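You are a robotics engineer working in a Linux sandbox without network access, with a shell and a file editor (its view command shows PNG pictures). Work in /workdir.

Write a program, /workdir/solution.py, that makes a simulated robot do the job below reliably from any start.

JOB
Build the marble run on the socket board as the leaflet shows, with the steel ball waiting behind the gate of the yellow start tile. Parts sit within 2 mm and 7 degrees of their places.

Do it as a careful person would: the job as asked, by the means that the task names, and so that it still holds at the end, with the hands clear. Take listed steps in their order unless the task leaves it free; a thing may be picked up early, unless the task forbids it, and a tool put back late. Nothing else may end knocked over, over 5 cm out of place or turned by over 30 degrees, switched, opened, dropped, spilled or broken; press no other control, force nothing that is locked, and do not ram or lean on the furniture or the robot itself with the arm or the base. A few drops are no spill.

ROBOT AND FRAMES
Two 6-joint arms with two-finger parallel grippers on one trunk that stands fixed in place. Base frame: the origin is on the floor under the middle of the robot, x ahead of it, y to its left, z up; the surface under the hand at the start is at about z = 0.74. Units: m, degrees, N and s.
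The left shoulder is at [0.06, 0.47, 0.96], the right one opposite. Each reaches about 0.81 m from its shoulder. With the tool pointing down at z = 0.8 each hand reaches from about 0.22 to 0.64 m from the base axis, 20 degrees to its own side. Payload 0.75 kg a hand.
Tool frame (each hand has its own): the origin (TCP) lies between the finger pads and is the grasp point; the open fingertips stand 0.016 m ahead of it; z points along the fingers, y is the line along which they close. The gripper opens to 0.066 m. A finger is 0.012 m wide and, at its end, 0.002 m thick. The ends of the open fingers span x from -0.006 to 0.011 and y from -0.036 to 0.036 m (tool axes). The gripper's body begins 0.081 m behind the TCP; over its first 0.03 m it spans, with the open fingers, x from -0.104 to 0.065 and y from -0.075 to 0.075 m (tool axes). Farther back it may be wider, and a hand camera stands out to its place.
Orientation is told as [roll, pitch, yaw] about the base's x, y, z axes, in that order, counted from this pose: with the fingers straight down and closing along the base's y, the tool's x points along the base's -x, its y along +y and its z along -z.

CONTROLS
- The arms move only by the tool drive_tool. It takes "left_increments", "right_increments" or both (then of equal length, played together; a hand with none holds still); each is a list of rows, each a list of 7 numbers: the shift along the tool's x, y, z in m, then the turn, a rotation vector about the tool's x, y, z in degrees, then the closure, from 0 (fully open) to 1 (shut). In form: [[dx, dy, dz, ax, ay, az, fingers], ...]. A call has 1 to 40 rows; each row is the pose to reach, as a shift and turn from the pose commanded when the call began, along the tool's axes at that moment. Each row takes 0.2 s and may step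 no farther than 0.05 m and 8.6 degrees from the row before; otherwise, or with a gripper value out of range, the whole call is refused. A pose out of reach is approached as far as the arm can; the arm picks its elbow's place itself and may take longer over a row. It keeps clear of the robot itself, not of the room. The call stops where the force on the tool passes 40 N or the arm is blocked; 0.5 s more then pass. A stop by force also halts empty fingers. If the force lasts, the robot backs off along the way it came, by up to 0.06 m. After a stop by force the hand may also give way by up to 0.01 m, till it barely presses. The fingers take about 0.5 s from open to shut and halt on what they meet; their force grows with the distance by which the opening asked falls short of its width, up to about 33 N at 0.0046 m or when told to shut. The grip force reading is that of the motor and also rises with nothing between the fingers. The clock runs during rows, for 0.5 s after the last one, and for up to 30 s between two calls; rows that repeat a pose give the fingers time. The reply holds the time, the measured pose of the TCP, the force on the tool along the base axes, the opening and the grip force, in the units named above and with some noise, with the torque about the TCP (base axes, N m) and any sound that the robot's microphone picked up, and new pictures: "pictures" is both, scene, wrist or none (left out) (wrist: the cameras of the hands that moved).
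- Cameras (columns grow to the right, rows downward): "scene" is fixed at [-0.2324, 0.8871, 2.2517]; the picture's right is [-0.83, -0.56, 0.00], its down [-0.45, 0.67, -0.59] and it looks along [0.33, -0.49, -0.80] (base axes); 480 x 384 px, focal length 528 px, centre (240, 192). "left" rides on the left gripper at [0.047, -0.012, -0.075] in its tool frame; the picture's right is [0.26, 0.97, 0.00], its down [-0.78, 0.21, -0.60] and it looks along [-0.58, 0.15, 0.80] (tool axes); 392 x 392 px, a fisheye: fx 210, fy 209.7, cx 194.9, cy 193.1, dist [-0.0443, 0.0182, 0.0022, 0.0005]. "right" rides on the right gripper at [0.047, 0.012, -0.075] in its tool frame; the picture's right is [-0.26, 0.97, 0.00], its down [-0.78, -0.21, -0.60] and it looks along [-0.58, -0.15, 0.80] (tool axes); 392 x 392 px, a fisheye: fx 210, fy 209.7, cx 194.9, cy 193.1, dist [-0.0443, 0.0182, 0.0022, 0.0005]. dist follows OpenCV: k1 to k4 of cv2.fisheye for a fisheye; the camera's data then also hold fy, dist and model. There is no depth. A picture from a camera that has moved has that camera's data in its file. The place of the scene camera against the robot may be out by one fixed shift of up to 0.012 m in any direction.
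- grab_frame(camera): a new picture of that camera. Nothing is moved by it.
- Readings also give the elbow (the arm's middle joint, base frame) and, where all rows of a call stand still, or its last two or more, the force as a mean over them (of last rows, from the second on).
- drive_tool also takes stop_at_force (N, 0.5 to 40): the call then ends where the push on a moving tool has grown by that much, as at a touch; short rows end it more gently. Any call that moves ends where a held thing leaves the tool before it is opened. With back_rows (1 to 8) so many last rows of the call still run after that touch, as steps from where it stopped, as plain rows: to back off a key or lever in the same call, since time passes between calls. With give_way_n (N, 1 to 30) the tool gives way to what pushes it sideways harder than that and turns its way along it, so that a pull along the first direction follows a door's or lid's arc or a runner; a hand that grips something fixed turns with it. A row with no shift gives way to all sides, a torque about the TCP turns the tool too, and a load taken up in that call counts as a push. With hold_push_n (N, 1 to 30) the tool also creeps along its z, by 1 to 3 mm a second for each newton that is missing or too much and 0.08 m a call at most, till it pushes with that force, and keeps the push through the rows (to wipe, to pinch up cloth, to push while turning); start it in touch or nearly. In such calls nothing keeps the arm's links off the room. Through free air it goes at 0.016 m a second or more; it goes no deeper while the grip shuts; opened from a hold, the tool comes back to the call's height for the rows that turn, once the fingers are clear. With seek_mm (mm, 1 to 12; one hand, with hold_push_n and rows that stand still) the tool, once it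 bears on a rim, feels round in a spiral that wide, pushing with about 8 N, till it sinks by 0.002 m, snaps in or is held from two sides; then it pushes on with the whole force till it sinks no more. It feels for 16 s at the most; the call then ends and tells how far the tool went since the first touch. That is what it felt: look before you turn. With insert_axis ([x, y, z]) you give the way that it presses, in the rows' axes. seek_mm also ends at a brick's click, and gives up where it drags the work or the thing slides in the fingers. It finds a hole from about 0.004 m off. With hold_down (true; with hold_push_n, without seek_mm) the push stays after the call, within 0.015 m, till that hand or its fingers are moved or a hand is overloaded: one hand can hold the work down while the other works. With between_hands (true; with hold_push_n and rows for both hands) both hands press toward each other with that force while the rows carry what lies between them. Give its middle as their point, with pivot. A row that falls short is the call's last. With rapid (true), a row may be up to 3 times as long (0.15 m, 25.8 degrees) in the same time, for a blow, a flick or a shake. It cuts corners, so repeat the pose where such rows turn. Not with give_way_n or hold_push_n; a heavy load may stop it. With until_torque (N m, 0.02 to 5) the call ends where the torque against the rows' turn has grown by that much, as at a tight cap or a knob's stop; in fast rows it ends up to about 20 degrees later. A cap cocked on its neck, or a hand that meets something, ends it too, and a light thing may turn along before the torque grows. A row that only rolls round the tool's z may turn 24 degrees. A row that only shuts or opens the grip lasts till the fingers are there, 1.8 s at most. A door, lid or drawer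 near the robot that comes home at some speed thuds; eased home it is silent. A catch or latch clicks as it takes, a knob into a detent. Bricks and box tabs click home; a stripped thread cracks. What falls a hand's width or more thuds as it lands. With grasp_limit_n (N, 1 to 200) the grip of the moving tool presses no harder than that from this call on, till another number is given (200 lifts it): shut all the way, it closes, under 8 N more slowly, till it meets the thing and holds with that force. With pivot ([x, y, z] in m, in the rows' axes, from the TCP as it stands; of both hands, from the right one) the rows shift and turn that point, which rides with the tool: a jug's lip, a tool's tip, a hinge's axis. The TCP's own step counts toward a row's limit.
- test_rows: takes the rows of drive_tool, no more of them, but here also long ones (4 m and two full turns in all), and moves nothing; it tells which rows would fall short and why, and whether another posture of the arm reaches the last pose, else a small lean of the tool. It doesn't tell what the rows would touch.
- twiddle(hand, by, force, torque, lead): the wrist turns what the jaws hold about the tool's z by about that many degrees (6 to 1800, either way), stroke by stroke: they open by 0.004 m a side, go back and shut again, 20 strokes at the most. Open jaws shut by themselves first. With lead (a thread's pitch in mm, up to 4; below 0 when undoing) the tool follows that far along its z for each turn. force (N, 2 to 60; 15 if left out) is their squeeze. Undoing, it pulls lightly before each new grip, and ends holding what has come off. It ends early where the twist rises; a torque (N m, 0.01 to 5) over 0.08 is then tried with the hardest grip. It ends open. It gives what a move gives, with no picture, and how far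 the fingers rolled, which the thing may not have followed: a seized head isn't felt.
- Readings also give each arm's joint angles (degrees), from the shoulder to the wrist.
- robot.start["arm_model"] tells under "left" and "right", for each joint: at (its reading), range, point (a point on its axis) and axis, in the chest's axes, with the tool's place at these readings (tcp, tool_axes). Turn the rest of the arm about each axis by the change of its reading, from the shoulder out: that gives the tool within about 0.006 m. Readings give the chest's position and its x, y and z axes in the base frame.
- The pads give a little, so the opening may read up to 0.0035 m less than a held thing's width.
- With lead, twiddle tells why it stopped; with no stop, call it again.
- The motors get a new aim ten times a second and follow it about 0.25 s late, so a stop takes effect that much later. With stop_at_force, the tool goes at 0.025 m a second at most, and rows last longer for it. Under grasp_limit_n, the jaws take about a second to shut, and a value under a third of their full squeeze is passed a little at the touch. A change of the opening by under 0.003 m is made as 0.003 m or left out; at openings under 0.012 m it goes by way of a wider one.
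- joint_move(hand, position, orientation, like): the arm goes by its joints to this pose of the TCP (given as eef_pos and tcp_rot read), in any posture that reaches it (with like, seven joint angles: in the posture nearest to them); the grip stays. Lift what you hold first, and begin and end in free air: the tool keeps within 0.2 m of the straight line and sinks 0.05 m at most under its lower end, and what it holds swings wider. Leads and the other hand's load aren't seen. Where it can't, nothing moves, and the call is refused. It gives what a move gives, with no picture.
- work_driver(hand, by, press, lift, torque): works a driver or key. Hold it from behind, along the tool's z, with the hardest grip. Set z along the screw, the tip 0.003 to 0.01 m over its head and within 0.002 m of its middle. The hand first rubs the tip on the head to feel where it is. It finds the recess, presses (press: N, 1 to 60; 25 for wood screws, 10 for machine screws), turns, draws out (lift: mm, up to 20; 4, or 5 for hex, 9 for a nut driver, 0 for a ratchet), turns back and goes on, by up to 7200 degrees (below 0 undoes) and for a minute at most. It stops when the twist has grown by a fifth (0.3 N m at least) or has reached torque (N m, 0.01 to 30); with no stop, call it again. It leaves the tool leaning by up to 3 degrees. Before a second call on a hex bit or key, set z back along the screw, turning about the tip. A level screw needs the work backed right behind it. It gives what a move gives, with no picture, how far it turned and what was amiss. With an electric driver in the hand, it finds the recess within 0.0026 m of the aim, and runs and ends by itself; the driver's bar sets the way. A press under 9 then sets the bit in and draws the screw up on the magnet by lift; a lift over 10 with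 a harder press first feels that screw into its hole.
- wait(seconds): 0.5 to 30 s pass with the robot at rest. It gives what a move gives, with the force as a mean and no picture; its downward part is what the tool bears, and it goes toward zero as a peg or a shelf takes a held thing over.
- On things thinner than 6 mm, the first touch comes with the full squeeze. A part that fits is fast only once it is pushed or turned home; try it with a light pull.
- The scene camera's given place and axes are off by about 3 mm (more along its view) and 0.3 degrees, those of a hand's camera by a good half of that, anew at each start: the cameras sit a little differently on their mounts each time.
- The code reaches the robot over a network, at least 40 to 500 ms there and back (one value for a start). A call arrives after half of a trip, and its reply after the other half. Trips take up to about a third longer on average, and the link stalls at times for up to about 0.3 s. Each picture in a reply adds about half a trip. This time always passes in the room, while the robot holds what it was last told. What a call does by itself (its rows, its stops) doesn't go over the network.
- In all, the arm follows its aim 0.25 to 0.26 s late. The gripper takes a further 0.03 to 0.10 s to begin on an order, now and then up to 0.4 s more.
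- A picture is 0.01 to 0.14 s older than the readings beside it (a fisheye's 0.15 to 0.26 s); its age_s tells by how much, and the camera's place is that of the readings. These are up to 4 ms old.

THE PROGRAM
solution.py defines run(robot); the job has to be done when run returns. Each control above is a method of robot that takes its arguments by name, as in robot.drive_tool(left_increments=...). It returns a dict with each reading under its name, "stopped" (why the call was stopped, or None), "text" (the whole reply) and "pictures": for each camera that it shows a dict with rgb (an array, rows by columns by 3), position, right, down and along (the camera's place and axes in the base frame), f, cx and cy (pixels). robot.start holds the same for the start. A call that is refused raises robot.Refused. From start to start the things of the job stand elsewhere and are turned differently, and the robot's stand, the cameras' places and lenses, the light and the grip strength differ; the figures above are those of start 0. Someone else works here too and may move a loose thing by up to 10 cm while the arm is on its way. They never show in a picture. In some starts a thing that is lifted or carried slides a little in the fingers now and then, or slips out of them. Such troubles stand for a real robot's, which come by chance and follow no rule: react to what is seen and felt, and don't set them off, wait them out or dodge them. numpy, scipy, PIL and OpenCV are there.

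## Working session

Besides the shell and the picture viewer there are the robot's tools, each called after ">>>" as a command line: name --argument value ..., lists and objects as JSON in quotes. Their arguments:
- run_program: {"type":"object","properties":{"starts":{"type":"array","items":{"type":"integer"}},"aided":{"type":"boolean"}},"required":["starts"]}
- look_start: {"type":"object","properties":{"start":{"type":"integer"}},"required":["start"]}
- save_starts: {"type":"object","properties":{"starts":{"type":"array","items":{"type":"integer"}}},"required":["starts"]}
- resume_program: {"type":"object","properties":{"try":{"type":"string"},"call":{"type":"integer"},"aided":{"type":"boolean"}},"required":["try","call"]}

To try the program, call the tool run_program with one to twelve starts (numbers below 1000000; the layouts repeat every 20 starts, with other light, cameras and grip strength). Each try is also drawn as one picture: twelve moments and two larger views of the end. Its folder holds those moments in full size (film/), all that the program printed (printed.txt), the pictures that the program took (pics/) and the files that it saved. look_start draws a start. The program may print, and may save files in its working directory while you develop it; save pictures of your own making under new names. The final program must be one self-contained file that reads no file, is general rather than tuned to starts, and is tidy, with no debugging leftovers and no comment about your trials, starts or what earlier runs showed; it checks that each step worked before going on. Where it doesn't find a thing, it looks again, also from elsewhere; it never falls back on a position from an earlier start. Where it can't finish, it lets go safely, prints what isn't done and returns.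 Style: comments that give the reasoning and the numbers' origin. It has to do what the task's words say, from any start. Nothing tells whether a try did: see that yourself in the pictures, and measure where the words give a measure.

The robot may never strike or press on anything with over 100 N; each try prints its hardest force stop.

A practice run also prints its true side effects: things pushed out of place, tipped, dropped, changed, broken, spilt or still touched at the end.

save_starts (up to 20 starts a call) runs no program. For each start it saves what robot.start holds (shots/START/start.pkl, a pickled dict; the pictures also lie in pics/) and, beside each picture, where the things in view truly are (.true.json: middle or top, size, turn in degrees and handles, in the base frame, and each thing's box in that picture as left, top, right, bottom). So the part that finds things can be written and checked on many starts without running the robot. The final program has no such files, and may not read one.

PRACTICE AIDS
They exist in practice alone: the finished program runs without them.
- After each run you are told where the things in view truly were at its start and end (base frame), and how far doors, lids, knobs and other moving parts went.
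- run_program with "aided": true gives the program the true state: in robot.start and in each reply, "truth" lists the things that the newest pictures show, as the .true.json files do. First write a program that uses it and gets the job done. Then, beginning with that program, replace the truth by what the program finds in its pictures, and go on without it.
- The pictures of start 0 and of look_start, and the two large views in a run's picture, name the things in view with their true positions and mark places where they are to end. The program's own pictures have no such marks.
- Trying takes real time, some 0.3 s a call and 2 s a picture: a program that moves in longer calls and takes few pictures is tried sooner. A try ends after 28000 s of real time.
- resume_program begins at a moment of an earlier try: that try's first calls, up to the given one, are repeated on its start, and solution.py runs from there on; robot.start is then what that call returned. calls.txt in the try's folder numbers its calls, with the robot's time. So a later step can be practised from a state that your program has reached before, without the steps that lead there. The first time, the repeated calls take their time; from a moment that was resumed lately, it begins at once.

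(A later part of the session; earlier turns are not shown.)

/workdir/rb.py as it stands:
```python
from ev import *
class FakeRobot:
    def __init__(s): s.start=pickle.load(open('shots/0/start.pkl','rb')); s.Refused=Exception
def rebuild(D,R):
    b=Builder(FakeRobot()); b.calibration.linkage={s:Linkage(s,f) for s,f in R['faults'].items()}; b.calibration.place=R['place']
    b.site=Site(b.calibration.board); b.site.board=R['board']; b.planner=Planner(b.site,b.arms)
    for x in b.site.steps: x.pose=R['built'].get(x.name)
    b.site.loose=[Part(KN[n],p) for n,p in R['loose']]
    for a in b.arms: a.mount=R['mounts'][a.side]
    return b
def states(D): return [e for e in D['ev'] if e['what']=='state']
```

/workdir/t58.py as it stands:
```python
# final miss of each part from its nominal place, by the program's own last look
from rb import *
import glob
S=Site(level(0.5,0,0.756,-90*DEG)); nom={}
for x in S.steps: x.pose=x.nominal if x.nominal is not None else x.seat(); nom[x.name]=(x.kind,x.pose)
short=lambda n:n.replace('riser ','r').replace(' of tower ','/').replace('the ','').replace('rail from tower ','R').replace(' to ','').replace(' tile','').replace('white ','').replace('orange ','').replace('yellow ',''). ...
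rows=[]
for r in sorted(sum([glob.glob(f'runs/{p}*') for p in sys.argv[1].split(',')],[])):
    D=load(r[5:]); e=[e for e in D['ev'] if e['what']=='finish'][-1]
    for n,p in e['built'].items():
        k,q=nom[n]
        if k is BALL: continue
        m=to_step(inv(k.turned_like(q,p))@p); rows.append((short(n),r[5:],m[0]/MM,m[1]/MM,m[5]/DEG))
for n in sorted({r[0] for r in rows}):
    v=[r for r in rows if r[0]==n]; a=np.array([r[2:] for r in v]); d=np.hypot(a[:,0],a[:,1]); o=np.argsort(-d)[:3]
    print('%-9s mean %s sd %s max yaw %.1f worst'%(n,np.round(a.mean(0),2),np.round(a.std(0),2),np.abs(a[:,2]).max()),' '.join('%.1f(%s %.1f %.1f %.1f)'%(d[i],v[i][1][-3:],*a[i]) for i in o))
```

```bash
cd /workdir && export OMP_NUM_THREADS=1 OPENBLAS_NUM_THREADS=1; python3 ev.py 040 | sed 's/r[0-9]\/[0-9]:[LR0-9.]* //g' | cut -c1-700; python3 ev.py 040_start231 'rail from tower 3'| cut -c1-3500; python3 t58.py 040
```

```text
040_start223 bend/3:R15L40.. bend/2:R15L20... catch/4:R15.. start/1:R15L0.. rail34:R24..X[0.0 0.3 1.8 2.3 -0.9 -0.3] rail23:R16L28..... rail12:R22L10.. ball:R30L20 str3:+2.8[-0.3 0.0] str2:-1.0[0.3 0.1] str4:-2.3[-0.0 0.1] str1:+0.5[-1.4 -0.5]+0.6[-0.9 0.3] final:
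040_start225 bend/2:R0L10... bend/3:R0.. start/1:R10L0.. str1:-0.8[-0.4 -0.8]+0.1[-0.4 0.4] catch/4:R0.. rail23:R14.. rail12:R6L2.. rail34:R2.. ball:R45X[nan nan nan nan nan nan] str2:-0.5[-0.6 0.5] str3:+0.9[-0.5 -0.4] str4:+0.3[-0.1 0.4] final:
040_start227 r3/1:TL0.. recover175: bend/3:R20.. bend/2:R0L15.. str2:+0.4[0.5 1.1]+0.3[0.5 1.1]-0.0[-0.3 -0.3] catch/4:R0.. start/1:R0L10.. rail23:R24.. rail34:R0.. rail12:R14L8.. ball:R15L15 str3:+0.8[-0.4 -0.5] str4:-0.2[0.2 -0.3] str1:+0.3[0.3 0.5] final:
040_start228 bend/3:R30.. bend/2:R5L10.. str2:+0.3[0.1 1.1]+0.2[0.2 1.1] catch/4:R5.. start/1:R0L5.. rail23:R4L32.. rail34:R22... rail12:R24L0... ball:R25L10 str3:+0.5[-0.6 0.5] str4:+0.2[-0.0 0.2] str1:+0.5[-0.9 1.2]-0.1[-0.8 -0.3] final:
040_start229 bend/2:R0L15.. bend/3:R0.. start/1:R10L0.. catch/4:R0.. rail23:R16.. rail12:R10L6.. rail34:R0... ball:R35 str2:-2.6[-0.2 0.6] str3:+1.6[-0.2 0.4] str1:+1.5[0.4 0.5] str4:+0.5[0.2 -0.1] final:
040_start230 bend/3:R30.. bend/2:R0L15.. str2:+0.1[0.3 1.6]+0.3[0.6 -0.9]-0.2[0.7 -0.8] catch/4:R0.. start/1:R15L0.. rail23:R0L30.. rail34:R8.. rail12:R18L8.. ball:R10L30 str3:-0.9[0.0 -0.3] str4:-0.3[-0.1 0.2] str1:+0.3[-0.4 -0.2] final:
040_start231 bend/2:R0L10.. str2:+1.2[0.9 1.3]+0.2[-0.2 -0.1]+0.9[-0.4 -0.3] bend/3:R5.. start/1:R0L0.. catch/4:R0.. rail23:R20...R29.. rail12:R4L2... rail34:R2..X[1.2 1.2 1.2 -0.3 3.9 -2.3]X[0.6 1.3 1.0 1.7 -1.3 -2.2]X[1.1 1.5 2.4 5.7 2.5 -2.9]R15.........X[nan nan nan nan nan nan]X[nan nan nan nan nan nan]X[nan nan nan nan nan nan]TT recover530:X[nan nan nan nan nan nan]X[nan nan nan nan nan nan]X[nan nan nan nan nan nan]X[-0.9 -4.5 1.9 3.4 0.7 -4.8]X[-0.7 -4.8 -0.1 1.2 0.4 -4.5]X[-0.7 -4.9 0.4 5.2 -0.2 -4.5] recover644:X[nan nan nan nan nan nan]X[nan nan nan nan nan nan]X[nan nan nan nan nan nan] ball:R45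 str3:+1.8[-0.1 -0.6] str1:+0.1[-0.9 0.1] str4:-4.5[-0.1 -0.2]-0.1[0.3 -0.3] final:X[
040_start233 bend/2:R0L10..... str2:+0.4[0.3 0.9]+1.2[0.2 1.0] bend/3:R10.. start/1:R0L0.. str1:-0.0[-1.4 1.5]+0.3[0.6 0.4]+0.7[0.4 0.2] catch/4:R0... rail23:R8.. rail12:R0L4.. rail34:R0... ball:R40X[nan nan nan nan nan nan] str3:+0.7[-0.3 0.1] str4:-1.1[-0.1 0.1] final:
040_start234 bend/3:TR30.... recover229: bend/2:R10L25... catch/4:R0.. start/1:R10L10.. rail23:R14.......X[nan nan nan nan nan nan] rail34:R6... rail12:R0L38.. ball:R20L30 str3:-0.4[-0.7 -0.4] str2:-0.0[1.3 0.9]+0.4[0.9 -0.3] str4:-0.2[0.3 -0.0] str1:+0.7[-1.1 0.1] final:
040_start239 bend/3:R15... bend/2:R0L10... catch/4:R0.. start/1:R0L0.. rail23:R26... rail34:R4.. rail12:R4L0.. ball:R20L0 str3:+1.1[-0.1 -0.2] str2:-0.5[1.5 0.4]+0.0[-0.1 0.1] str4:-0.6[-0.1 0.1] str1:-0.6[-0.3 1.9]+0.1[-0.1 -0.2] final:
040_start240 bend/3:R15... bend/2:R0L15.. catch/4:R0... start/1:R0L10... rail23:R26.. rail34:R4.. rail12:R10L6... ball:R10L15 str3:-0.2[-0.2 -0.4] str2:+0.1[0.3 0.2] str4:+0.4[-0.1 -0.4] str1:-0.4[-0.2 0.2] final:
040_start241 r4/1:TL0.. recover201: bend/2:R5L25.. bend/3:R25.. start/1:R5L10.. catch/4:R0.. rail23:R18.. rail12:R8L40..X[-0.1 -0.4 1.9 -1.5 0.9 0.7] rail34:R0... ball:R25L20 str2:-1.3[0.2 0.6] str3:-0.2[-0.8 -0.2] str1:-0.9[-0.9 0.1] str4:-0.4[0.3 -0.3] final:

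== the rail from tower 3 to 4 t=580: #106 appr 70/76 [-0.4 -1.2 -0.0 0.1 -0.6 1.3]; 
  LEG R2 final c0.0 n=398; #107 pick 49/63 [-0.1 0.2 -0.1 -0.2 -0.0 0.3]; gap 12.2 held[-0.8 0.2 -1.5 -0.4 0.1 0.3]
   #108 inse 45/63 [-0.1 0.1 0.0 -0.6 -0.0 0.2]; B 160/164; #108 trac 19/20 [0.0 -0.1 0.0 0.0 -0.0 -0.1]; #108 trac 64/67 [-0.1 0.0 -0.0 -0.0 0.0 0.1]; LU1; #109 inse 48/63 [0.2 0.1 0.2 -0.1 -0.2 0.2]; B 140/160; #109 trac 18/35 [0.8 -0.5 -0.0 0.0 0.0 2.2]; #109 trac 63/63 [-0.1 0.0 -0.1 -0.0 0.0 -0.2]; B 190/240; #110 trac 48/70 [2.0 -0.1 0.0 -0.0 0.0 5.9]; #110 trac 68/68 [-0.1 0.0 -0.1 -0.0 0.0 0.1]; #110 chec 57/65 [1.2 1.2 1.2 -0.3 3.9 -2.3]; CHECK False [1.2 1.2 1.2 -0.3 3.9 -2.3] B 269/334; #111 trac 53/74 [0.1 -0.6 0.0 0.0 0.0 3.6]; #111 trac 84/86 [-0.1 0.0 -0.0 0.0 0.0 0.1]; #111 chec 58/68 [0.6 1.3 1.0 1.7 -1.3 -2.2]; CHECK False [0.6 1.3 1.0 1.7 -1.3 -2.2] B 267/314; #112 trac 60/91 [1.9 0.6 0.0 -0.0 0.0 6.4]; #112 trac 86/86 [0.0 0.1 -0.0 0.0 0.0 0.1]; #112 chec 62/67 [1.1 1.5 2.4 5.7 2.5 -2.9]; CHECK False [1.1 1.5 2.4 5.7 2.5 -2.9] #113 appr 60/70 [-1.9 0.5 0.5 0.2 -0.5 0.2]; 
  LEG R15 final c0.0 n=420; #114 pick 52/63 [0.2 0.2 0.1 0.5 -0.2 -0.6]; gap 12.2 held[-1.6 0.2 0.3 0.4 0.2 -0.6]
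   #115 inse 47/63 [0.3 0.4 0.1 -0.8 0.0 -0.2]; B 155/174; #115 trac 23/29 [4.0 -3.5 0.1 -0.0 -0.0 4.0]; #115 trac 64/68 [-0.1 -0.0 -0.0 -0.0 0.0 -0.7]; LU1; #116 inse 45/63 [0.0 0.4 0.0 -0.5 -0.1 -0.2]; B 131/155; #116 trac 11/27 [0.1 -0.0 0.0 0.0 0.0 0.6]; #116 trac 58/61 [-0.0 -0.1 0.0 -0.0 0.0 -0.3]; LU2; #117 inse 49/63 [0.0 0.3 -0.0 -0.4 -0.1 -0.3]; B 129/160; #117 trac 11/26 [2.6 0.4 0.0 -0.0 0.0 -4.3]; #117 trac 59/60 [-0.0 -0.0 0.0 -0.0 0.0 0.4]; LU1; #118 inse 46/63 [-0.0 0.3 0.2 0.2 -0.3 -0.3]; B 134/156; #118 trac 19/33 [1.3 -1.5 0.0 0.0 -0.0 1.3]; #118 trac 60/60 [-0.0 -0.0 0.0 -0.0 0.0 -0.2]; LU0; #119 inse 48/63 [0.1 0.3 0.1 0.3 -0.2 -0.3]; B 131/153; #119 trac 21/35 [0.3 -3.3 0.0 0.0 -0.0 -2.3]; #119 trac 60/61 [-0.1 -0.0 -0.0 -0.0 0.0 -0.2]; LU3; #120 inse 46/63 [0.1 0.3 0.2 -0.0 -0.2 -0.4]; B 127/157; #120 trac 19/34 [0.4 -3.1 0.0 0.0 -0.0 -5.3]; #120 trac 61/61 [-0.0 -0.0 -0.1 -0.0 0.0 -0.5]; LU5; #121 inse 51/63 [-0.1 0.4 0.1 0.1 -0.2 -0.3]; B 122/150; #121 trac 21/35 [0.8 -3.5 0.0 0.0 -0.0 -4.7]; #121 trac 60/60 [-0.0 0.0 -0.1 -0.0 0.0 -0.9]; LU1; #122 inse 53/63 [0.0 0.4 -0.0 -0.2 -0.2 -0.4]; B 121/148; #122 trac 21/37 [1.2 -3.6 0.0 0.0 -0.0 -5.7]; #122 trac 61/61 [0.0 -0.0 -0.0 -0.0 0.0 -1.4]; LU2; #123 inse 46/63 [0.2 0.4 0.1 -0.3 -0.3 -0.4]; B 128/155; #123 trac 21/33 [2.3 -0.7 0.0 -0.0 -0.0 5.3]; #123 trac 60/60 [-0.0 -0.0 -0.1 -0.0 0.0 -0.5]; B 218/236; #124 trac 70/72 [0.2 -0.0 0.0 -0.0 -0.1 4.5]; #124 trac 71/71 [0.1 0.0 -0.1 -0.0 0.0 -0.2]; #124 chec 38/68 [-1.4 0.3 1.6 0.2 1.3 -0.5]; CHECK False [nan nan nan nan nan nan] B 323/329; #125 trac 73/74 [0.0 -0.0 0.1 0.0 -0.0 0.1]; #125 trac 87/87 [-0.0 0.0 -0.0 0.0 0.0 0.0]; #125 chec 42/74 [-2.1 -0.4 4.5 14.4 1.8 5.9]; CHECK False [nan nan nan nan nan nan] B 308/323; #126 trac 81/88 [0.0 0.1 0.0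 0.0 -0.0 0.0]; #126 trac 85/86 [0.1 0.1 -0.1 0.0 0.0 0.4]; #126 chec 48/72 [-0.5 -1.7 1.5 -6.0 12.1 5.9]; CHECK False [nan nan nan nan nan nan] TROUBLE(n=530) no short track rail was found; TROUBLE(n=644) no short track rail was found;
R12       mean [-0.2   0.37 -0.14] sd [0.59 0.52 0.77] max yaw 1.3 worst 1.3(234 -0.7 1.1 0.9) 1.3(230 0.7 1.0 1.1) 1.2(228 -1.1 -0.5 -0.6)
R23       mean [ 0.23 -0.33 -0.14] sd [0.71 0.52 0.25] max yaw 0.7 worst 1.4(227 1.4 -0.3 -0.1) 1.2(229 0.1 -1.2 0.2) 1.2(239 1.1 -0.4 -0.1)
R34       mean [ 0.25  0.32 -0.02] sd [0.62 0.56 0.51] max yaw 1.0 worst 1.7(223 0.3 1.6 -0.2) 1.3(234 1.2 0.3 0.2) 1.2(229 1.2 -0.2 -0.7)
bend/2    mean [-0.04  0.05 -0.33] sd [0.5  0.6  0.96] max yaw 2.7 worst 1.2(230 0.7 -1.1 -0.4) 1.1(228 0.1 1.1 0.0) 1.0(234 0.9 -0.5 0.3)
bend/3    mean [-0.26 -0.15  0.75] sd [0.24 0.33 1.  ] max yaw 2.9 worst 0.8(241 -0.8 -0.2 -0.0) 0.7(228 -0.4 0.5 0.3) 0.6(234 -0.5 -0.3 -0.5)
catch/4   mean [ 0.06 -0.02 -0.32] sd [0.17 0.26 0.73] max yaw 2.1 worst 0.4(225 -0.1 0.4 0.1) 0.4(240 -0.1 -0.4 0.4) 0.4(231 0.2 -0.4 0.1)
r1/1      mean [ 0.08 -0.09 -0.16] sd [0.19 0.15 0.36] max yaw 0.8 worst 0.5(241 0.3 0.3 -0.3) 0.3(230 0.2 -0.3 -0.5) 0.3(231 0.3 -0.1 -0.1)
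r1/2      mean [ 0.14 -0.08 -0.25] sd [0.25 0.21 0.41] max yaw 0.9 worst 0.5(234 0.4 0.2 -0.8) 0.5(228 0.1 -0.4 0.1) 0.4(223 0.4 -0.2 -0.1)
r1/3      mean [ 0.05 -0.09  0.11] sd [0.19 0.23 0.59] max yaw 1.2 worst 0.4(229 0.4 -0.2 0.3) 0.4(231 0.1 -0.4 -0.8) 0.4(233 0.1 -0.4 -0.0)
r2/1      mean [-0.08  0.01  0.06] sd [0.36 0.26 0.41] max yaw 0.8 worst 0.7(240 -0.7 -0.2 0.7) 0.6(228 -0.6 0.1 -0.2) 0.6(230 0.5 -0.2 -0.4)
r2/2      mean [ 0.03 -0.22  0.16] sd [0.34 0.33 0.55] max yaw 1.1 worst 0.8(241 0.2 -0.8 -0.6) 0.7(227 -0.4 -0.6 0.9) 0.7(225 0.5 0.4 -0.5)
r3/1      mean [-0.1   0.1   0.34] sd [0.43 0.36 0.52] max yaw 1.1 worst 1.0(233 -0.9 0.4 0.4) 1.0(230 0.9 -0.4 0.9) 0.8(234 -0.7 -0.4 -0.1)
r3/2      mean [-0.19 -0.52 -0.06] sd [0.4  0.32 0.53] max yaw 1.1 worst 1.0(230 -0.2 -1.0 0.1) 1.0(228 -0.3 -0.9 -1.1) 0.9(231 -0.6 -0.7 -0.2)
r4/1      mean [-0.18 -0.17  0.21] sd [0.5  0.54 0.4 ] max yaw 0.9 worst 1.1(239 -0.7 0.8 0.5) 1.0(233 -1.0 -0.3 0.4) 1.0(234 -0.4 -0.9 0.1)
start/1   mean [-0.28  0.14  0.23] sd [0.53 0.26 0.57] max yaw 1.4 worst 1.0(234 -1.0 0.1 0.5) 0.9(223 -0.8 0.3 0.5) 0.8(241 -0.8 0.1 -1.0)
```

View /workdir/runs/040_start231/film.png

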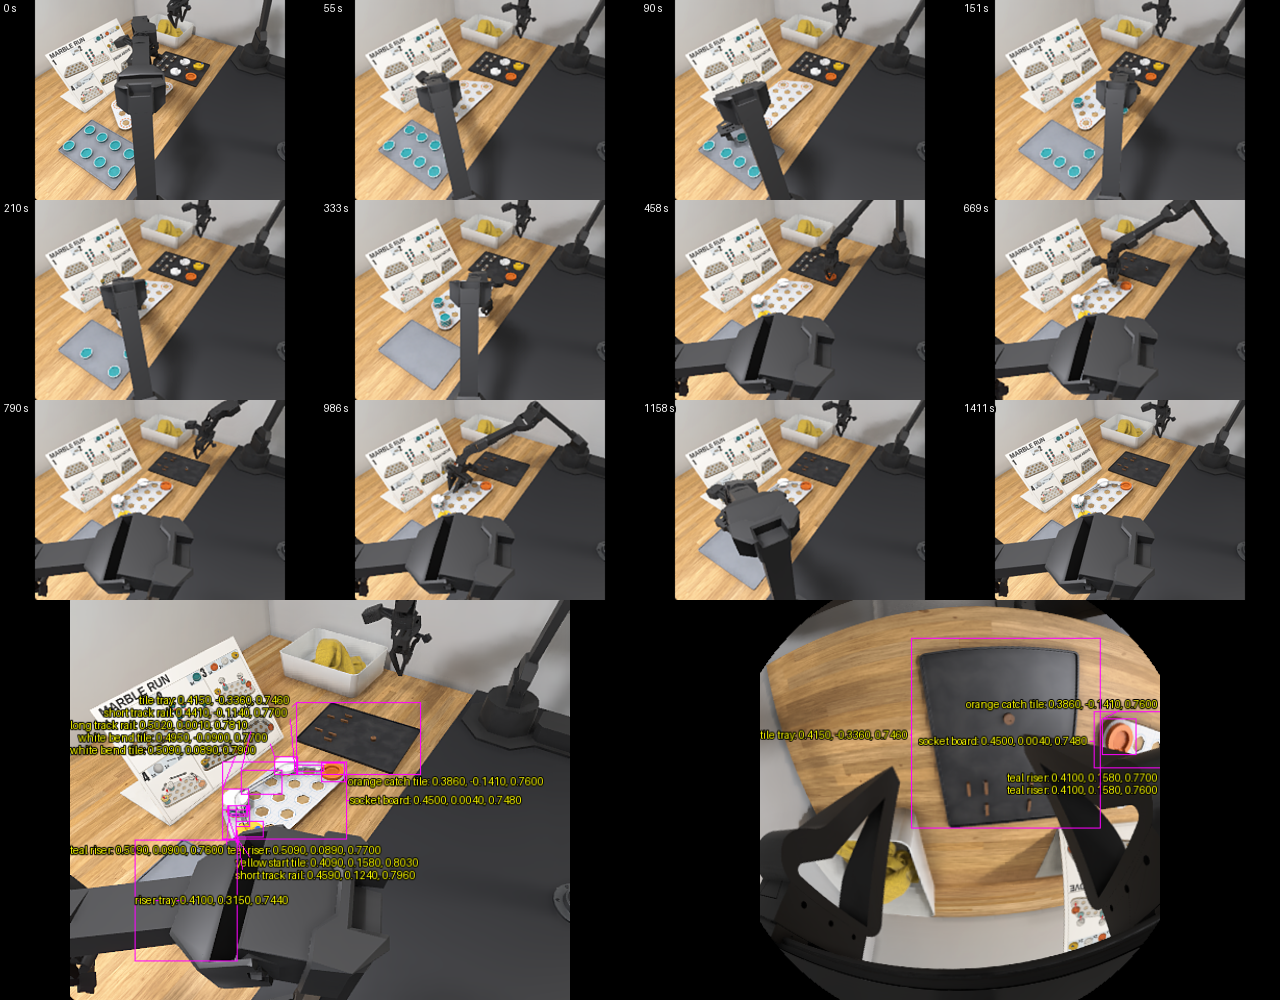

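```bash
cd /workdir && export OMP_NUM_THREADS=1 OPENBLAS_NUM_THREADS=1 && cat a1.py; python3 ev.py 040_start231 'rail from tower 2|rail from tower 1'| cut -c1-2500; python3 a1.py 040_start231 108,109,110,111,112,113 3 100 1 3
```

```text
from ev import *
D=load(sys.argv[1]); ks=[int(k) for k in sys.argv[2].split(',')]
S=int(sys.argv[3]) if len(sys.argv)>3 else 3; crop=int(sys.argv[4]) if len(sys.argv)>4 else 100; over=int(sys.argv[5]) if len(sys.argv)>5 else 1
ims=[]
for k in ks:
    im=show(D,k,S,crop or None,over=bool(over)); cv2.putText(im,str(k),(5,20),0,0.7,(255,0,0),2); ims.append(im)
mont(ims,int(sys.argv[6]) if len(sys.argv)>6 else 3,'v/a.png')

== the rail from tower 2 to 3 t=473: #91 appr 92/104 [0.5 -1.5 -0.1 -0.1 -0.3 -0.3]; 
  LEG R20 final c0.4 n=333; LU4!; #92 pick 83/97 [0.0 0.0 0.7 -0.6 -0.2 -0.2]; gap 12.2 held[0.9 0.1 -1.1 -0.7 -0.5 -0.2]
   #93 inse 81/97 [0.4 0.0 0.2 -0.1 0.3 -0.2]; B 206/208; #93 trac 64/67 [-0.2 -0.1 -0.0 -0.0 -0.0 0.0]; #93 trac 48/49 [-0.0 -0.1 0.1 -0.0 0.0 0.1]; LU1; #94 inse 79/97 [-0.2 0.0 -0.0 -0.2 -0.1 -0.2]; B 255/281; #94 trac 67/67 [-0.2 -0.0 0.0 0.0 -0.1 0.9]; #94 trac 57/58 [0.0 -0.1 0.1 -0.0 0.0 -1.4]; LU1; #95 inse 87/97 [-0.1 -0.0 0.1 -0.2 -0.1 -0.2]; B 265/277; #95 trac 59/61 [-0.2 -0.0 0.0 0.0 -0.0 -0.7]; #95 trac 57/58 [-0.1 0.0 0.1 -0.0 0.0 0.3]; B 344/350; #96 trac 76/77 [-0.1 -0.1 0.0 -0.0 -0.1 -0.4]; #96 trac 73/74 [0.1 0.1 0.1 -0.1 0.0 -0.0]; #96 chec 89/96 [-0.9 -0.3 0.6 -0.1 -0.6 -0.1]; CHECK True [-0.9 -0.3 0.6 -0.1 -0.6 -0.1] 
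== the rail from tower 1 to 2 t=516: #97 appr 69/76 [0.5 -0.3 0.1 -0.3 0.6 0.2]; 
  LEG R4 relay c7.5 n=358; LU1; #98 pick 61/63 [0.5 -0.0 0.6 -1.9 1.3 0.1]; gap 12.2 held[1.2 -0.0 -0.1 -1.8 1.3 0.1]
   #99 put_ 50/63 [-0.1 0.0 0.4 -0.4 0.1 0.1]; #100 appr 65/76 [-0.6 -1.3 -0.0 -0.0 -0.4 -0.0]; 
  LEG L2 final c1.5 n=375; #101 pick 49/62 [-0.2 -0.2 0.4 0.2 -0.4 -0.1]; gap 12.2 held[0.1 -0.2 -0.5 0.3 -0.5 -0.1]
   #102 inse 44/62 [-0.2 0.0 -0.1 -0.4 0.1 0.1]; B 193/197; #102 trac 78/80 [0.2 0.0 0.1 0.0 0.1 0.0]; #102 trac 23/23 [0.2 -0.1 0.0 -0.0 0.0 -0.0]; LU1; #103 inse 52/62 [-0.0 -0.1 -0.1 -0.2 0.0 -0.1]; B 174/181; #103 trac 66/68 [0.1 -0.0 0.1 0.0 0.0 -0.1]; #103 trac 27/29 [0.1 -0.1 0.0 -0.0 0.0 -0.2]; LU2; #104 inse 53/62 [0.0 -0.1 -0.0 -0.5 0.0 0.0]; B 177/184; #104 trac 67/69 [0.1 0.0 0.1 0.0 0.0 0.1]; #104 trac 27/29 [0.1 -0.0 0.0 -0.0 0.0 -0.1]; B 248/251; #105 trac 88/88 [0.1 0.0 0.1 0.0 0.0 0.0]; #105 trac 59/65 [-0.1 0.0 0.0 -0.0 -0.0 0.1]; #105 chec 55/68 [-0.8 0.1 0.6 -2.5 -1.1 -0.2]; CHECK True [-0.8 0.1 0.6 -2.5 -1.1 -0.2] 
== the rail from tower 2 to 3 t=977: #162 appr 91/98 [-0.1 0.5 -0.6 -0.1 -0.1 -0.2]; 
  LEG R29 final c0.4 n=566; #163 pick 80/96 [0.7 0.0 -0.2 -2.6 0.8 -0.1]; gap 12.2 held[1.6 0.0 -0.6 -2.8 0.6 -0.2]
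   #164 inse 83/96 [0.1 0.0 -0.0 -0.6 0.1 -0.2]; B 260/279; #164 trac 64/66 [-0.1 0.0 0.0 -0.0 -0.0 0.0]; #164 trac 49/53 [-0.1 -0.2 0.1 0.0 0.0 -0.2]; LU2; #165 inse 82/96 [-0.1 0.0 0.0 -0.2 -0.0 -0.2]; B 270/286; #165 trac 61/61 [-0.1 -0.1 0.0 0.0 -0.0 0.7]; #165 trac 61/62 [-0.0 0.0 0.1 -0.0 0.0 -0.9]; B 343/352; #166 trac 74/75 [-0.0 -0.0 0.0 0.0 -0.0 0.1]; #166 trac 71/72 [0.1 -0.1 0.0 -0.0 0.0 -0.1]; #166 chec 83/94 [-1.4 -0.2 0.0 -0.7 -0.8 0.1]; CHECK True [-1.4 -0.2 0.0 -0.7 -0.8 0.1]
```

View /workdir/v/a.png

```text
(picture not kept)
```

```bash
cd /workdir && cat src/45_parts.py
```

```text
# --------------------------------------------------------------------------
# The parts.  Sizes are in mm here, fitted to hand pictures from several sides.
# --------------------------------------------------------------------------

STOREY = 10 * MM    # the body of a riser or tile
PEG = 3 * MM        # the hexagonal peg under it, and the depth of a socket

Solid = namedtuple("Solid", "middle radius low high")   # an upright cylinder


def mm_line(start, end, count, across=(0, 1, 0), grows=ANY):
    return line(np.array(start) * MM, np.array(end) * MM, across, grows, count)


def mm_arc(radius, z, count, first=0.0, last=360.0, middle=(0, 0), grows=ANY):
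    return arc(radius * MM, z * MM, grows, count, first, last, np.array(middle) * MM)


def grip_pose(heading, tilt, depth, offset=0.0):
    """The tool with the lower corner of its 10.4 mm wide fingertips this far under the origin (degrees and mm).

    With an offset, the tool is shifted along its x.
    """
    lean = np.sin(tilt * DEG)
    beyond = (depth - 5.2 * abs(lean) - offset * lean) / np.cos(tilt * DEG)
    return tool_pose((0, 0, 0), heading * DEG, tilt * DEG) @ shift(offset * MM, 0, beyond * MM) @ inv(PINCH)


class Kind:
    """What a sort of part looks like, and how it can be held."""

    name = ""
    period = 2 * np.pi   # after this turn it looks and fits the same
    stands = 0.0         # its origin's height over a flat top that it lies on
    sinks = PEG          # how much lower it can lie on the board, in a socket
    sought_at = ()       # its origin's heights over the table: as it is laid out and, if that looks different, fallen
    face = 0.0           # the height, over its origin, of what is seen from above
    width = 0.0          # between the fingers
    opening = FULL_GAP   # of the fingers as they come and go
    cylinders = ()       # x, y, radius, bottom and top of the cylinders that it is made of
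    cell = 2 * MM        # of the plan in which it is sought
    stencil_yaws = (0.0,)
    freedom = np.ones(6)   # which of the six numbers of its pose a picture tells
    blur = 0.0           # evens out glints before its edges are fitted
    contrast = 0.3       # the least difference of its tint between it and its surroundings
    distinct = -1, -1    # the same for each of its pairs of zones by itself, off the board and on it
    sure = 0.8           # the least share of its edges that match where it is found anew
    likely = 0.68        # the same, where it is expected
    drop = 2.5 * MM      # how far over its seat it is let go
    guided = PEG         # below this height over its seat it can touch the seat's sides
    within = slack(0.5, 1.5, 1.5, 1)   # how well it is lined up before that
    play = slack(1.5, 1.5, 2, 5)       # how far from its seat it may be seen when it sits there

    def __init__(self):
        poses, awkwardness = zip(*self.list_grips())
        self.grips, self.awkwardness = np.array(poses), np.array(awkwardness)
        self.edge_count = len(self.edges(np.array([0, 0, 0.1])).points)   # as seen from above
        self.size = max(np.hypot(x, y) + radius for x, y, radius, _, _ in self.cylinders)
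        # Points around its underside, to keep it off things while it is carried.
        self.hull = np.concatenate([mm_arc(radius, -self.stands / MM, int(radius / 2) + 1, middle=(x, y)).points
                                    for x, y, radius, _, _ in self.cylinders])

    def list_grips(self):
        """Yield each pose of the tool in the part's axes, with a cost for how awkward it is."""
        raise NotImplementedError

    def tint(self, rgb):
        """How much each cell of a plan has of the part's look, from 0 to 1; steel is grey, and unlike the ground around it."""
        ground = np.float32(cv2.medianBlur(np.uint8(np.clip(rgb, 0, 255)), 45))
        blueness, usual = (colours[..., 2] / (colours[..., 0] + 5) for colours in (rgb, ground))
        # On the brown table it may be as bright as the ground, and shows by its hue alone.
        on_wood = ramp(blueness - usual, 0.08, 0.3) * (usual < 0.65)
        unlike = ramp(norm(rgb - ground, axis=-1), 20, 110) * ramp(blueness, 0.65, 0.8)
        return np.maximum(unlike, on_wood) * ramp(blueness, 1.7, 1.4)

    def zones(self, x, y):
        """Pairs of zones around its origin (x and y in mm): the first has that look, the second has not."""
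        raise NotImplementedError

    def outline(self, eye):
        """The edges that fix its place, for a camera at this point of its own axes."""
        raise NotImplementedError

    def edges(self, eye):
        """All of its edges."""
        return self.outline(eye)

    def looks(self):
        """Itself, and what else it may look like."""
        return [self]

    def solids(self, pose):
        for x, y, radius, low, high in np.array(self.cylinders) * MM:
            middle = carry(pose, (x, y, 0))
            yield Solid(middle[:2], radius, middle[2] + low, middle[2] + high)

    def seatings(self):
        """Each way to let it go over a seat, in the seat's axes, with a cost."""
        return [(turn("z", yaw), 0.0) for yaw in np.arange(0, 2 * np.pi - 1e-6, self.period)]

    def fills(self, gap):
        """Whether fingers shut to this gap hold it; the pads give up to 3.5 mm."""
        return -4.5 * MM < gap - self.width < 2 * MM

    def leans(self, pose):
        """Whether it truly leans when it is seen at a pose; a slight lean is more likely the picture's."""
        return lean_of(pose) > 4 * DEG

    def sits(self, miss):
        """Whether it is in its place when seen this step off it: a peg that has missed lies 3 mm high, or leans by 5 degrees."""
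        return norm(miss[:2]) < 2.5 * MM and abs(miss[2]) < 1.8 * MM and norm(miss[3:5]) < 2.5 * DEG and abs(miss[5]) < 12 * DEG

    def turned_like(self, seat, pose):
        """Of the ways to sit on a seat, the one nearest to a pose."""
        yaw = yaw_of(inv(seat) @ pose)
        return seat @ turn("z", yaw - wrap(yaw, self.period))


class Disc(Kind):
    """A riser or tile; its origin is the middle of the face that it stands on, above its peg."""

    radius = 29.5
    stands = PEG
    sought_at = (7 * MM,)
    face = STOREY
    contrast = 0.2
    ports = ()       # directions of its pockets, in degrees
    rim = None       # the top edge of its wall
    inner = None     # the edges that fix its turn

    def __init__(self):
        self.width = 2 * self.radius * MM
        self.cylinders = ((0, 0, self.radius - 0.3, 0, 9.5),) + self.cylinders
        super().__init__()

    def list_grips(self):
        for heading, tilt in itertools.product(range(0, 360, 5), range(0, 51, 5)):
            # A finger is 10 degrees wide to each side at the rim, and a pocket 13.
            if all(abs(wrap(heading + 90 - port, 180)) >= 30 for port in self.ports):
                # The fingertips' middle is 4 to 5.5 mm up its wall, so that their lower corner stays clear.
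                pose = shift(z=(4 + 2 * np.sin(tilt * DEG)) * MM) @ tool_pose((0, 0, 0), heading * DEG, tilt * DEG)
                # Beyond 30 degrees the camera sees its top at a very flat angle.
                yield pose @ inv(PINCH), (tilt / 25) ** 2 + (tilt / 30) ** 6

    def zones(self, x, y):
        distance = np.hypot(x, y) - self.radius
        return [(distance < -3, (distance > 4) & (distance < 10))]

    def edges(self, eye):
        return self.outline(eye) + self.inner


class Riser(Disc):
    name = "teal riser"
    radius = 22.5
    period = 60 * DEG
    rim = mm_arc(22.35, 10, 36, grows=-RED)
    inner = hexagon(14.95 * MM, STOREY, GREEN, 5)
    within = slack(0.5, 1.5, 1.5, 1.3)

    def tint(self, rgb):
        return ramp(1 - rgb[..., 0] / (rgb[..., 1:].min(-1) + 5), 0.15, 0.35)

    def outline(self, eye):
        """Both edges of the white ring, which reaches 1.3 mm down the wall."""
        faces = ((eye - self.rim.points) * self.rim.across).sum(1) > 0
        outer = Edges(self.rim.points - np.outer(faces, (0, 0, 1.3 * MM)), *self.rim.fields()[1:])
        return outer + mm_arc(20.7, 10, 36, grows=RED)


def pocket_edges(port):
    """The top of the 13.6 mm wide pocket that takes a rail's end."""
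    return joined(mm_line((23, y, 10), (28.3, y, 10), 3) for y in (-6.8, 6.8)).at(turn("z", port * DEG))


class Tile(Disc):
    def outline(self, eye):
        """The wall's top, and its foot where it faces the camera; neither where the two can't be told apart."""
        sight = eye - self.rim.points
        wall = self.rim.points[:, 2] * (sight * self.rim.across).sum(1) / norm(sight, axis=1)
        foot = Edges(self.rim.points * (1, 1, 0), *self.rim.fields()[1:])
        return self.rim[(wall < 0.4 * MM) | (wall > 2.2 * MM)] + foot[wall > 2.2 * MM]


class Bend(Tile):
    name = "white bend tile"
    ports = (180, 60)
    rim = mm_arc(29.5, 10, 32, 196, 404) + mm_arc(29.5, 10, 14, 76, 164)
    inner = joined([pocket_edges(180), pocket_edges(60)]
                   + [mm_arc(36.95 + side, 10, 12, 272, 328, (-21.33, 36.95)) for side in (-6.66, 6.66)])

    def tint(self, rgb):
        return ramp(rgb.min(-1), 100, 170)


class Catch(Tile):
    name = "orange catch tile"
    ports = (180,)
    rim = mm_arc(29.5, 10, 44, -164, 164)
    inner = joined([mm_arc(19.4, 10, 28, -155, 155)] + [mm_line((-19, y, 10), (-28.3, y, 10), 7) for y in (-6.8, 6.8)])

    def tint(self, rgb):
        red, green, blue = np.moveaxis(rgb + 5, -1, 0)
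        return ramp(green / red, 0.72, 0.6) * ramp(blue / red, 0.55, 0.42)


class Start(Tile):
    """Its half away from the pocket is 6 mm higher and carries the gate's button."""

    name = "yellow start tile"
    ports = (0,)
    cylinders = ((-15, 0, 14, 0, 15.5), (-9, 17, 10, 0, 15.5), (-10, -16.7, 5.5, 0, 23.3))
    rim = mm_arc(29.5, 16, 24, 92, 268) + mm_arc(29.5, 10, 9, 16, 76) + mm_arc(29.5, 10, 9, -76, -16)
    inner = joined([pocket_edges(0), mm_arc(6.6, 16, 6, 90, 270, (-15.5, 0)), mm_arc(5.8, 23.8, 12, middle=(-10, -16.7))]
                   + [mm_line((1.75, 8 * s, 16), (1.75, 28.5 * s, 16), 6, (1, 0, 0))
                      + mm_line((-14, 6.6 * s, 16), (1, 6.6 * s, 16), 5)
                      + mm_line((8, 6 * s, 10), (21, 6.8 * s, 10), 4) for s in (-1, 1)])

    def tint(self, rgb):
        red, green, blue = np.moveaxis(rgb + 5, -1, 0)
        return ramp(green / red, 0.6, 0.72) * ramp(blue / green, 0.55, 0.4)


class Rail(Kind):
    """Two steel rods, joined near each end by a cream plate with cheeks; its origin lies between the rods."""

    period = np.pi
    stands = 3.2 * MM
    sinks = 0.0
    sought_at = (14 * MM, stands)   # on two supports
    width = 12.6 * MM
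    opening = 27 * MM
    cell = 1 * MM
    stencil_yaws = np.arange(0, 180, 4) * DEG
    blur = 0.3 * MM
    distinct = 0.2, -1
    sure = 0.75
    likely = 0.6
    drop = 4 * MM
    guided = 7 * MM
    cheek_ends = (-1, 1)   # the ends whose cheeks are brighter than the ground

    def __init__(self, name, half, holds, middle_plate=()):
        self.name, self.half, self.holds = name, half, holds
        self.plate_ends = (half - 8.3, half - 17) + middle_plate
        self.within = np.array([0.45 * MM, 0.5 * MM, 2.5 * MM, 6 * DEG, 1.5 / half, 0.5 / half])
        self.play = np.array([1.5 * MM, 1 * MM, 1.5 * MM, 2 * DEG, 1.5 / half, 1 * DEG])
        self.cylinders = tuple((x, 0, 7, -3, 2) for x in np.linspace(7 - half, half - 7, int(half / 4)))
        super().__init__()

    def list_grips(self):
        """The fingers shut about level and well under the rods; much rolled or shallow, they may flip it over."""
        for x, heading, tilt, depth in itertools.product(self.holds, (0, 180), range(-40, 41, 2), (6.5, 5.5, 4.5, 3.2)):
            # Tilted toward its camera, the hand looks straight down; the other way, it soon sees the far end edge on.
            cost = (tilt / (50 if tilt < 0 else 16)) ** 2 + (x / 30) ** 2 + (6.5 - depth) / 2
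            # A roll is the last resort, for one beyond the reach of level fingers: 5 degrees reach 19 mm farther.
            for roll in (0, -5, 5):
                yield shift(x * MM) @ turn("x", roll * DEG) @ grip_pose(heading, tilt, depth), cost + 3 * abs(roll)

    def seatings(self):
        """Let go with one rod low and over its place, it rolls flat in the pockets; that lets the hand reach farther."""
        return [(flip @ shift(y=-np.sign(roll) * 5 * MM * (1 - np.cos(roll))) @ turn("x", roll), (roll / (16 * DEG)) ** 2)
                for flip, _ in super().seatings() for roll in np.arange(-39, 40, 3) * DEG]

    def leans(self, pose):
        """A picture tells its roll badly, but with its length level it lies flat."""
        return abs(pose[2, 0]) > np.sin(4 * DEG)

    def sits(self, miss):
        """Its 2 mm of play along the pockets is all that the job allows, so less is taken.

        An end that has missed its pocket lies 4 mm too high or more.
        """
        beside, above = np.abs(miss[1:3]) + np.abs(miss[[5, 4]]) * self.half * MM
        return abs(miss[0]) < 1.5 * MM and beside < 1.6 * MM and above < 2.3 * MM

    def zones(self, x, y):
        """Each half by itself, so that the rods have to end where they should."""
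        pairs = []
        for s in (-1, 1):
            inward, rods = self.half - s * x, np.abs(np.abs(y) - 5) < 1.1
            plate = np.any([np.abs(s * x - end + 4.35) < 6.5 for end in self.plate_ends[::2]], 0)
            between = (np.abs(y) < 1.6) & ~plate
            pairs += [(rods & (inward > 2) & (s * x > 0), between & (inward > 0) & (s * x > 0)),
                      (rods & (inward > 2) & (s * x > 0), (np.abs(np.abs(y) - 11.5) < 1.5) & (inward > 0) & (s * x > 0)),
                      (rods & (inward > 1) & (inward < 7), rods & (inward < -2.5) & (inward > -9))]
        return pairs

    def outline(self, eye):
        """The plates' ends, the cheeks' bright tops and the rods' tips; few points on the rods' sides, which mirror the room."""
        pieces = [mm_line((s * x, -2.3, -1.8), (s * x, 2.3, -1.8), 4, (1, 0, 0)) for s in (-1, 1) for x in self.plate_ends]
        for s, side in itertools.product((-1, 1), repeat=2):
            pieces.append(mm_line((side * self.half, 5 * s - 0.4, 0), (side * self.half, 5 * s + 0.4, 0), 2, (1, 0, 0)))
            y = 7.45 * s + 0.8 * side
            pieces += [mm_line((end * (self.half - 9.2), y, 2.7), (end * (self.half - 18.6), y, 2.7), 4, (0, side, 0), -BRIGHT)
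                       for end in self.cheek_ends]
            # A rod's outline lies to each side of its axis, across the line of sight; cheeks hide some of the outer one.
            across = unit(np.array([0, eye[2], 5 * s * MM - eye[1]]))
            point, length = np.array([0, 5 * s, 0]) + 1.45 * side * across, np.array([self.half - 1, 0, 0])
            rod = mm_line(point - length, point + length, int(self.half / 6), across)
            from_end = self.half - np.abs(rod.points[:, 0]) / MM
            pieces.append(rod[(side != s) | (from_end < 7) | (from_end > 21)])
        return joined(pieces)

    def looks(self):
        """Over the white board the cheeks may be darker than the ground."""
        shaded = copy.copy(self)
        shaded.cheek_ends = ()
        return [self, shaded]


class Ball(Kind):
    name = "steel ball"
    period = 10 * DEG
    stands = 6.35 * MM
    sought_at = (17 * MM,)   # on a post
    width = 12.7 * MM
    opening = 20 * MM
    cylinders = ((0, 0, 6.35, -6, 6),)
    cell = 1 * MM
    freedom = np.array([1, 1, 0.1, 0.01, 0.01, 0.01])
    contrast = 0.4
    distinct = 0.5, 0.3
    sure = 0.85
    likely = 0.5
    drop = guided = 5 * MM
    within = slack(0.8, 2, 5, 5)
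    dip = 0.0            # how far under the level the edge of the ground lies that it mirrors

    def list_grips(self):
        for heading, tilt, depth in itertools.product(range(0, 360, 10), range(0, 51, 5), (2.8, 3.6)):
            # Tilted fingers take it nearer to their lower corner, which leaves more of them beyond its middle.
            # From 4.5 mm under its middle they would meet its post, which is wider.
            pose = grip_pose(heading, tilt, depth, -2.6 * np.sin(tilt * DEG))
            yield pose, (tilt / 30) ** 2 + (3.6 - depth)

    def zones(self, x, y):
        """Its surroundings on each side by themselves, since a rail's plate has rods on two sides only."""
        distance, side = np.hypot(x, y), np.arctan2(y, x) // (60 * DEG) % 6
        return [(distance < 4.6, (distance > 7) & (distance < 11) & (side == k)) for k in range(6)]

    def outline(self, eye):
        """The horizon as the ball mirrors it: the room above is bluer than anything that the ball lies on."""
        normals = unit(unit(eye) + mm_arc(1, 0, 24).across * np.cos(self.dip) - (0, 0, np.sin(self.dip)))
        along = unit(np.roll(normals, -1, 0) - np.roll(normals, 1, 0))
        return Edges(self.stands * normals, along, np.cross(along, unit(eye)), -BLUE)

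    def looks(self):
        """In a socket it mirrors the white board down to the socket's rim, 10 mm out and 6 mm down."""
        sunk = copy.copy(self)
        sunk.dip = 31 * DEG
        return [self, sunk]

    def seatings(self):
        """Let go a little up the groove, it rolls down to the gate."""
        return [(shift(-3.5 * MM) @ way, cost) for way, cost in super().seatings()]

    def sits(self, miss):
        return norm(miss[:3]) < 4.5 * MM

    def turned_like(self, seat, pose):
        return frame(pose[:3, :3], seat[:3, 3])


RISER, BEND, CATCH, START, BALL = Riser(), Bend(), Catch(), Start(), Ball()
SHORT_RAIL = Rail("short track rail", 36.7, holds=(0,))
LONG_RAIL = Rail("long track rail", 66.7, holds=(-22, -14, 0, 14, 22), middle_plate=(3.8,))
KINDS = RISER, START, CATCH, BEND, LONG_RAIL, SHORT_RAIL, BALL   # large ones first, as they have bits like small ones


def eye_of(shot, pose):
    return carry(inv(pose), shot.eye[:3, 3])


def fits_near(shot, kind, guess, loose, axes):
    """Yield fits of a part: a disc's from the guess itself, then anything's from a search around it."""
    own = inv(axes) @ guess

    def settle(pose):
        expected = axes
        if isinstance(kind, Disc):
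            outline = kind.outline(eye_of(shot, pose @ own)).at(own)
            pose = fit_edges(shot, pose, outline, np.r_[loose[:5], 0.1 * DEG], (3, 2)).pose
            swing = round(min(3 * loose[5], kind.period / 2) / DEG)
            yaws = np.arange(-swing, swing + 1) * DEG
            turns = own @ np.array([turn("z", yaw) for yaw in yaws]) @ inv(own)
            pose = pose @ turns[np.argmax(match_scores(shot, pose @ turns, kind.inner.at(own)) - 0.01 * (yaws / loose[5]) ** 2)]
            expected = axes @ own @ turn("z", yaw_of(inv(guess) @ pose @ own)) @ inv(own)
        fit = fit_edges(shot, pose, kind.edges(eye_of(shot, pose @ own)).at(own), loose, (2.5, 2, 1.5), expected)
        return fit._replace(pose=fit.pose @ own)

    if isinstance(kind, Disc):
        yield settle(axes)
    yield settle(search(shot, axes, kind.edges(eye_of(shot, guess)).at(own), loose))


def locate(shot, kind, guess, *slacks, axes=None, wary=0.0):
    """Fit a part near a guess, with each slack in turn till the fit is good; they are in its own axes, or in those given.

    One picture tells little about the distance along the line of sight, so a later fit has to match
    5 % more of the edges than an earlier one, and a further share (wary) if it has another slack.
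    """
    if kind.blur:
        shot = shot.blurred(kind.blur * shot.focal[0] / norm(eye_of(shot, guess)))
    best, bar = None, -np.inf
    for (number, loose), look in itertools.product(enumerate(slacks), kind.looks()):
        for fit in fits_near(shot, look, guess, loose * kind.freedom, guess if axes is None else axes):
            score = fit.matched - (1 / 3 + number * wary) * fit.shown
            if score > bar:
                best, bar = fit, score + 0.05 * fit.shown
            if best.holds(0.88):
                return best
    return best


def locate_held(shot, kind, tool, held, fresh):
    """Fit a part in the fingers: it lies midway between them, but may have slid or swung in their plane."""
    pinch, guess = tool @ PINCH, tool @ held
    across = pinch[:3, 1]
    forward = unit(np.cross(across, guess[:3, 2]))
    slacks = [np.array([3 * MM, 0.25 * MM, 3 * MM, 2 * DEG, 4 * DEG, 6 * DEG])]
    if isinstance(kind, Rail):
        # The flat fingers leave a rail hardly any turn about the upright, but it may roll as they shut (fresh).
        along, slacks[0][5] = forward * np.sign(forward @ guess[:3, 0]), 0.35 * DEG
        guess[:3, :3] = np.array([along, np.cross(guess[:3, 2], along), guess[:3, 2]]).T
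        slacks[0][3] = (9 if fresh else 2) * DEG
        # Its distance and slope were seen better while it lay level, so those are kept if they will do.
        slacks.insert(0, np.array([0.25 * MM, 0.25 * MM, 0.25 * MM, 1 * DEG, 0.25 * DEG, 0.35 * DEG]))
    guess[:3, 3] -= across * (across @ (guess - pinch)[:3, 3])
    axes = frame(np.array([forward, across, np.cross(forward, across)]).T, pinch[:3, 3])
    return locate(shot, kind, guess, *slacks, axes=axes, wary=0.0 if fresh else 0.06)


def spot(shot, kind, height):
    """Poses at this height at which the picture shows the kind's look in the kind's shape, the best first."""
    ahead = shot.eye[:3, 3] + (shot.eye[2, 3] - height) * shot.eye[:3, 2] / 4
    colours, shown, points = shot.plan(shift(ahead[0], ahead[1], height + kind.face), 0.24, kind.cell)
    tint = np.float32(np.where(shown, kind.tint(colours), 0))
    x, y = plan_grid(kind.size + 15, kind.cell / MM)
    answers = []
    for yaw in kind.stencil_yaws:
        pairs = kind.zones(x * np.cos(yaw) + y * np.sin(yaw), y * np.cos(yaw) - x * np.sin(yaw))
        stencil = np.mean([inside / inside.sum() - outside / outside.sum() for inside, outside in pairs], 0)
        answers.append(cv2.filter2D(tint, -1, np.float32(stencil), borderType=cv2.BORDER_CONSTANT))
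    answer, best_yaw = np.max(answers, 0), np.argmax(answers, 0)
    while answer.max() > kind.contrast:
        row, column = np.unravel_index(np.argmax(answer), answer.shape)
        yield level(*points[row, column, :2], height, kind.stencil_yaws[best_yaw[row, column]])
        cv2.circle(answer, (int(column), int(row)), int(kind.width / kind.cell), 0.0, -1)


def stands_out(shot, kind, pose):
    """The least contrast among a kind's pairs of zones at a pose; what is hidden counts against it."""
    reach = kind.size + 30
    colours, shown, _ = shot.plan(pose @ shift(z=kind.face), reach * MM, kind.cell)
    tint = kind.tint(colours)
    return min(np.where(shown, tint, 0)[inside].mean() - np.where(shown, tint, 1)[outside].mean()
               for inside, outside in kind.zones(*plan_grid(reach, kind.cell / MM)))
```

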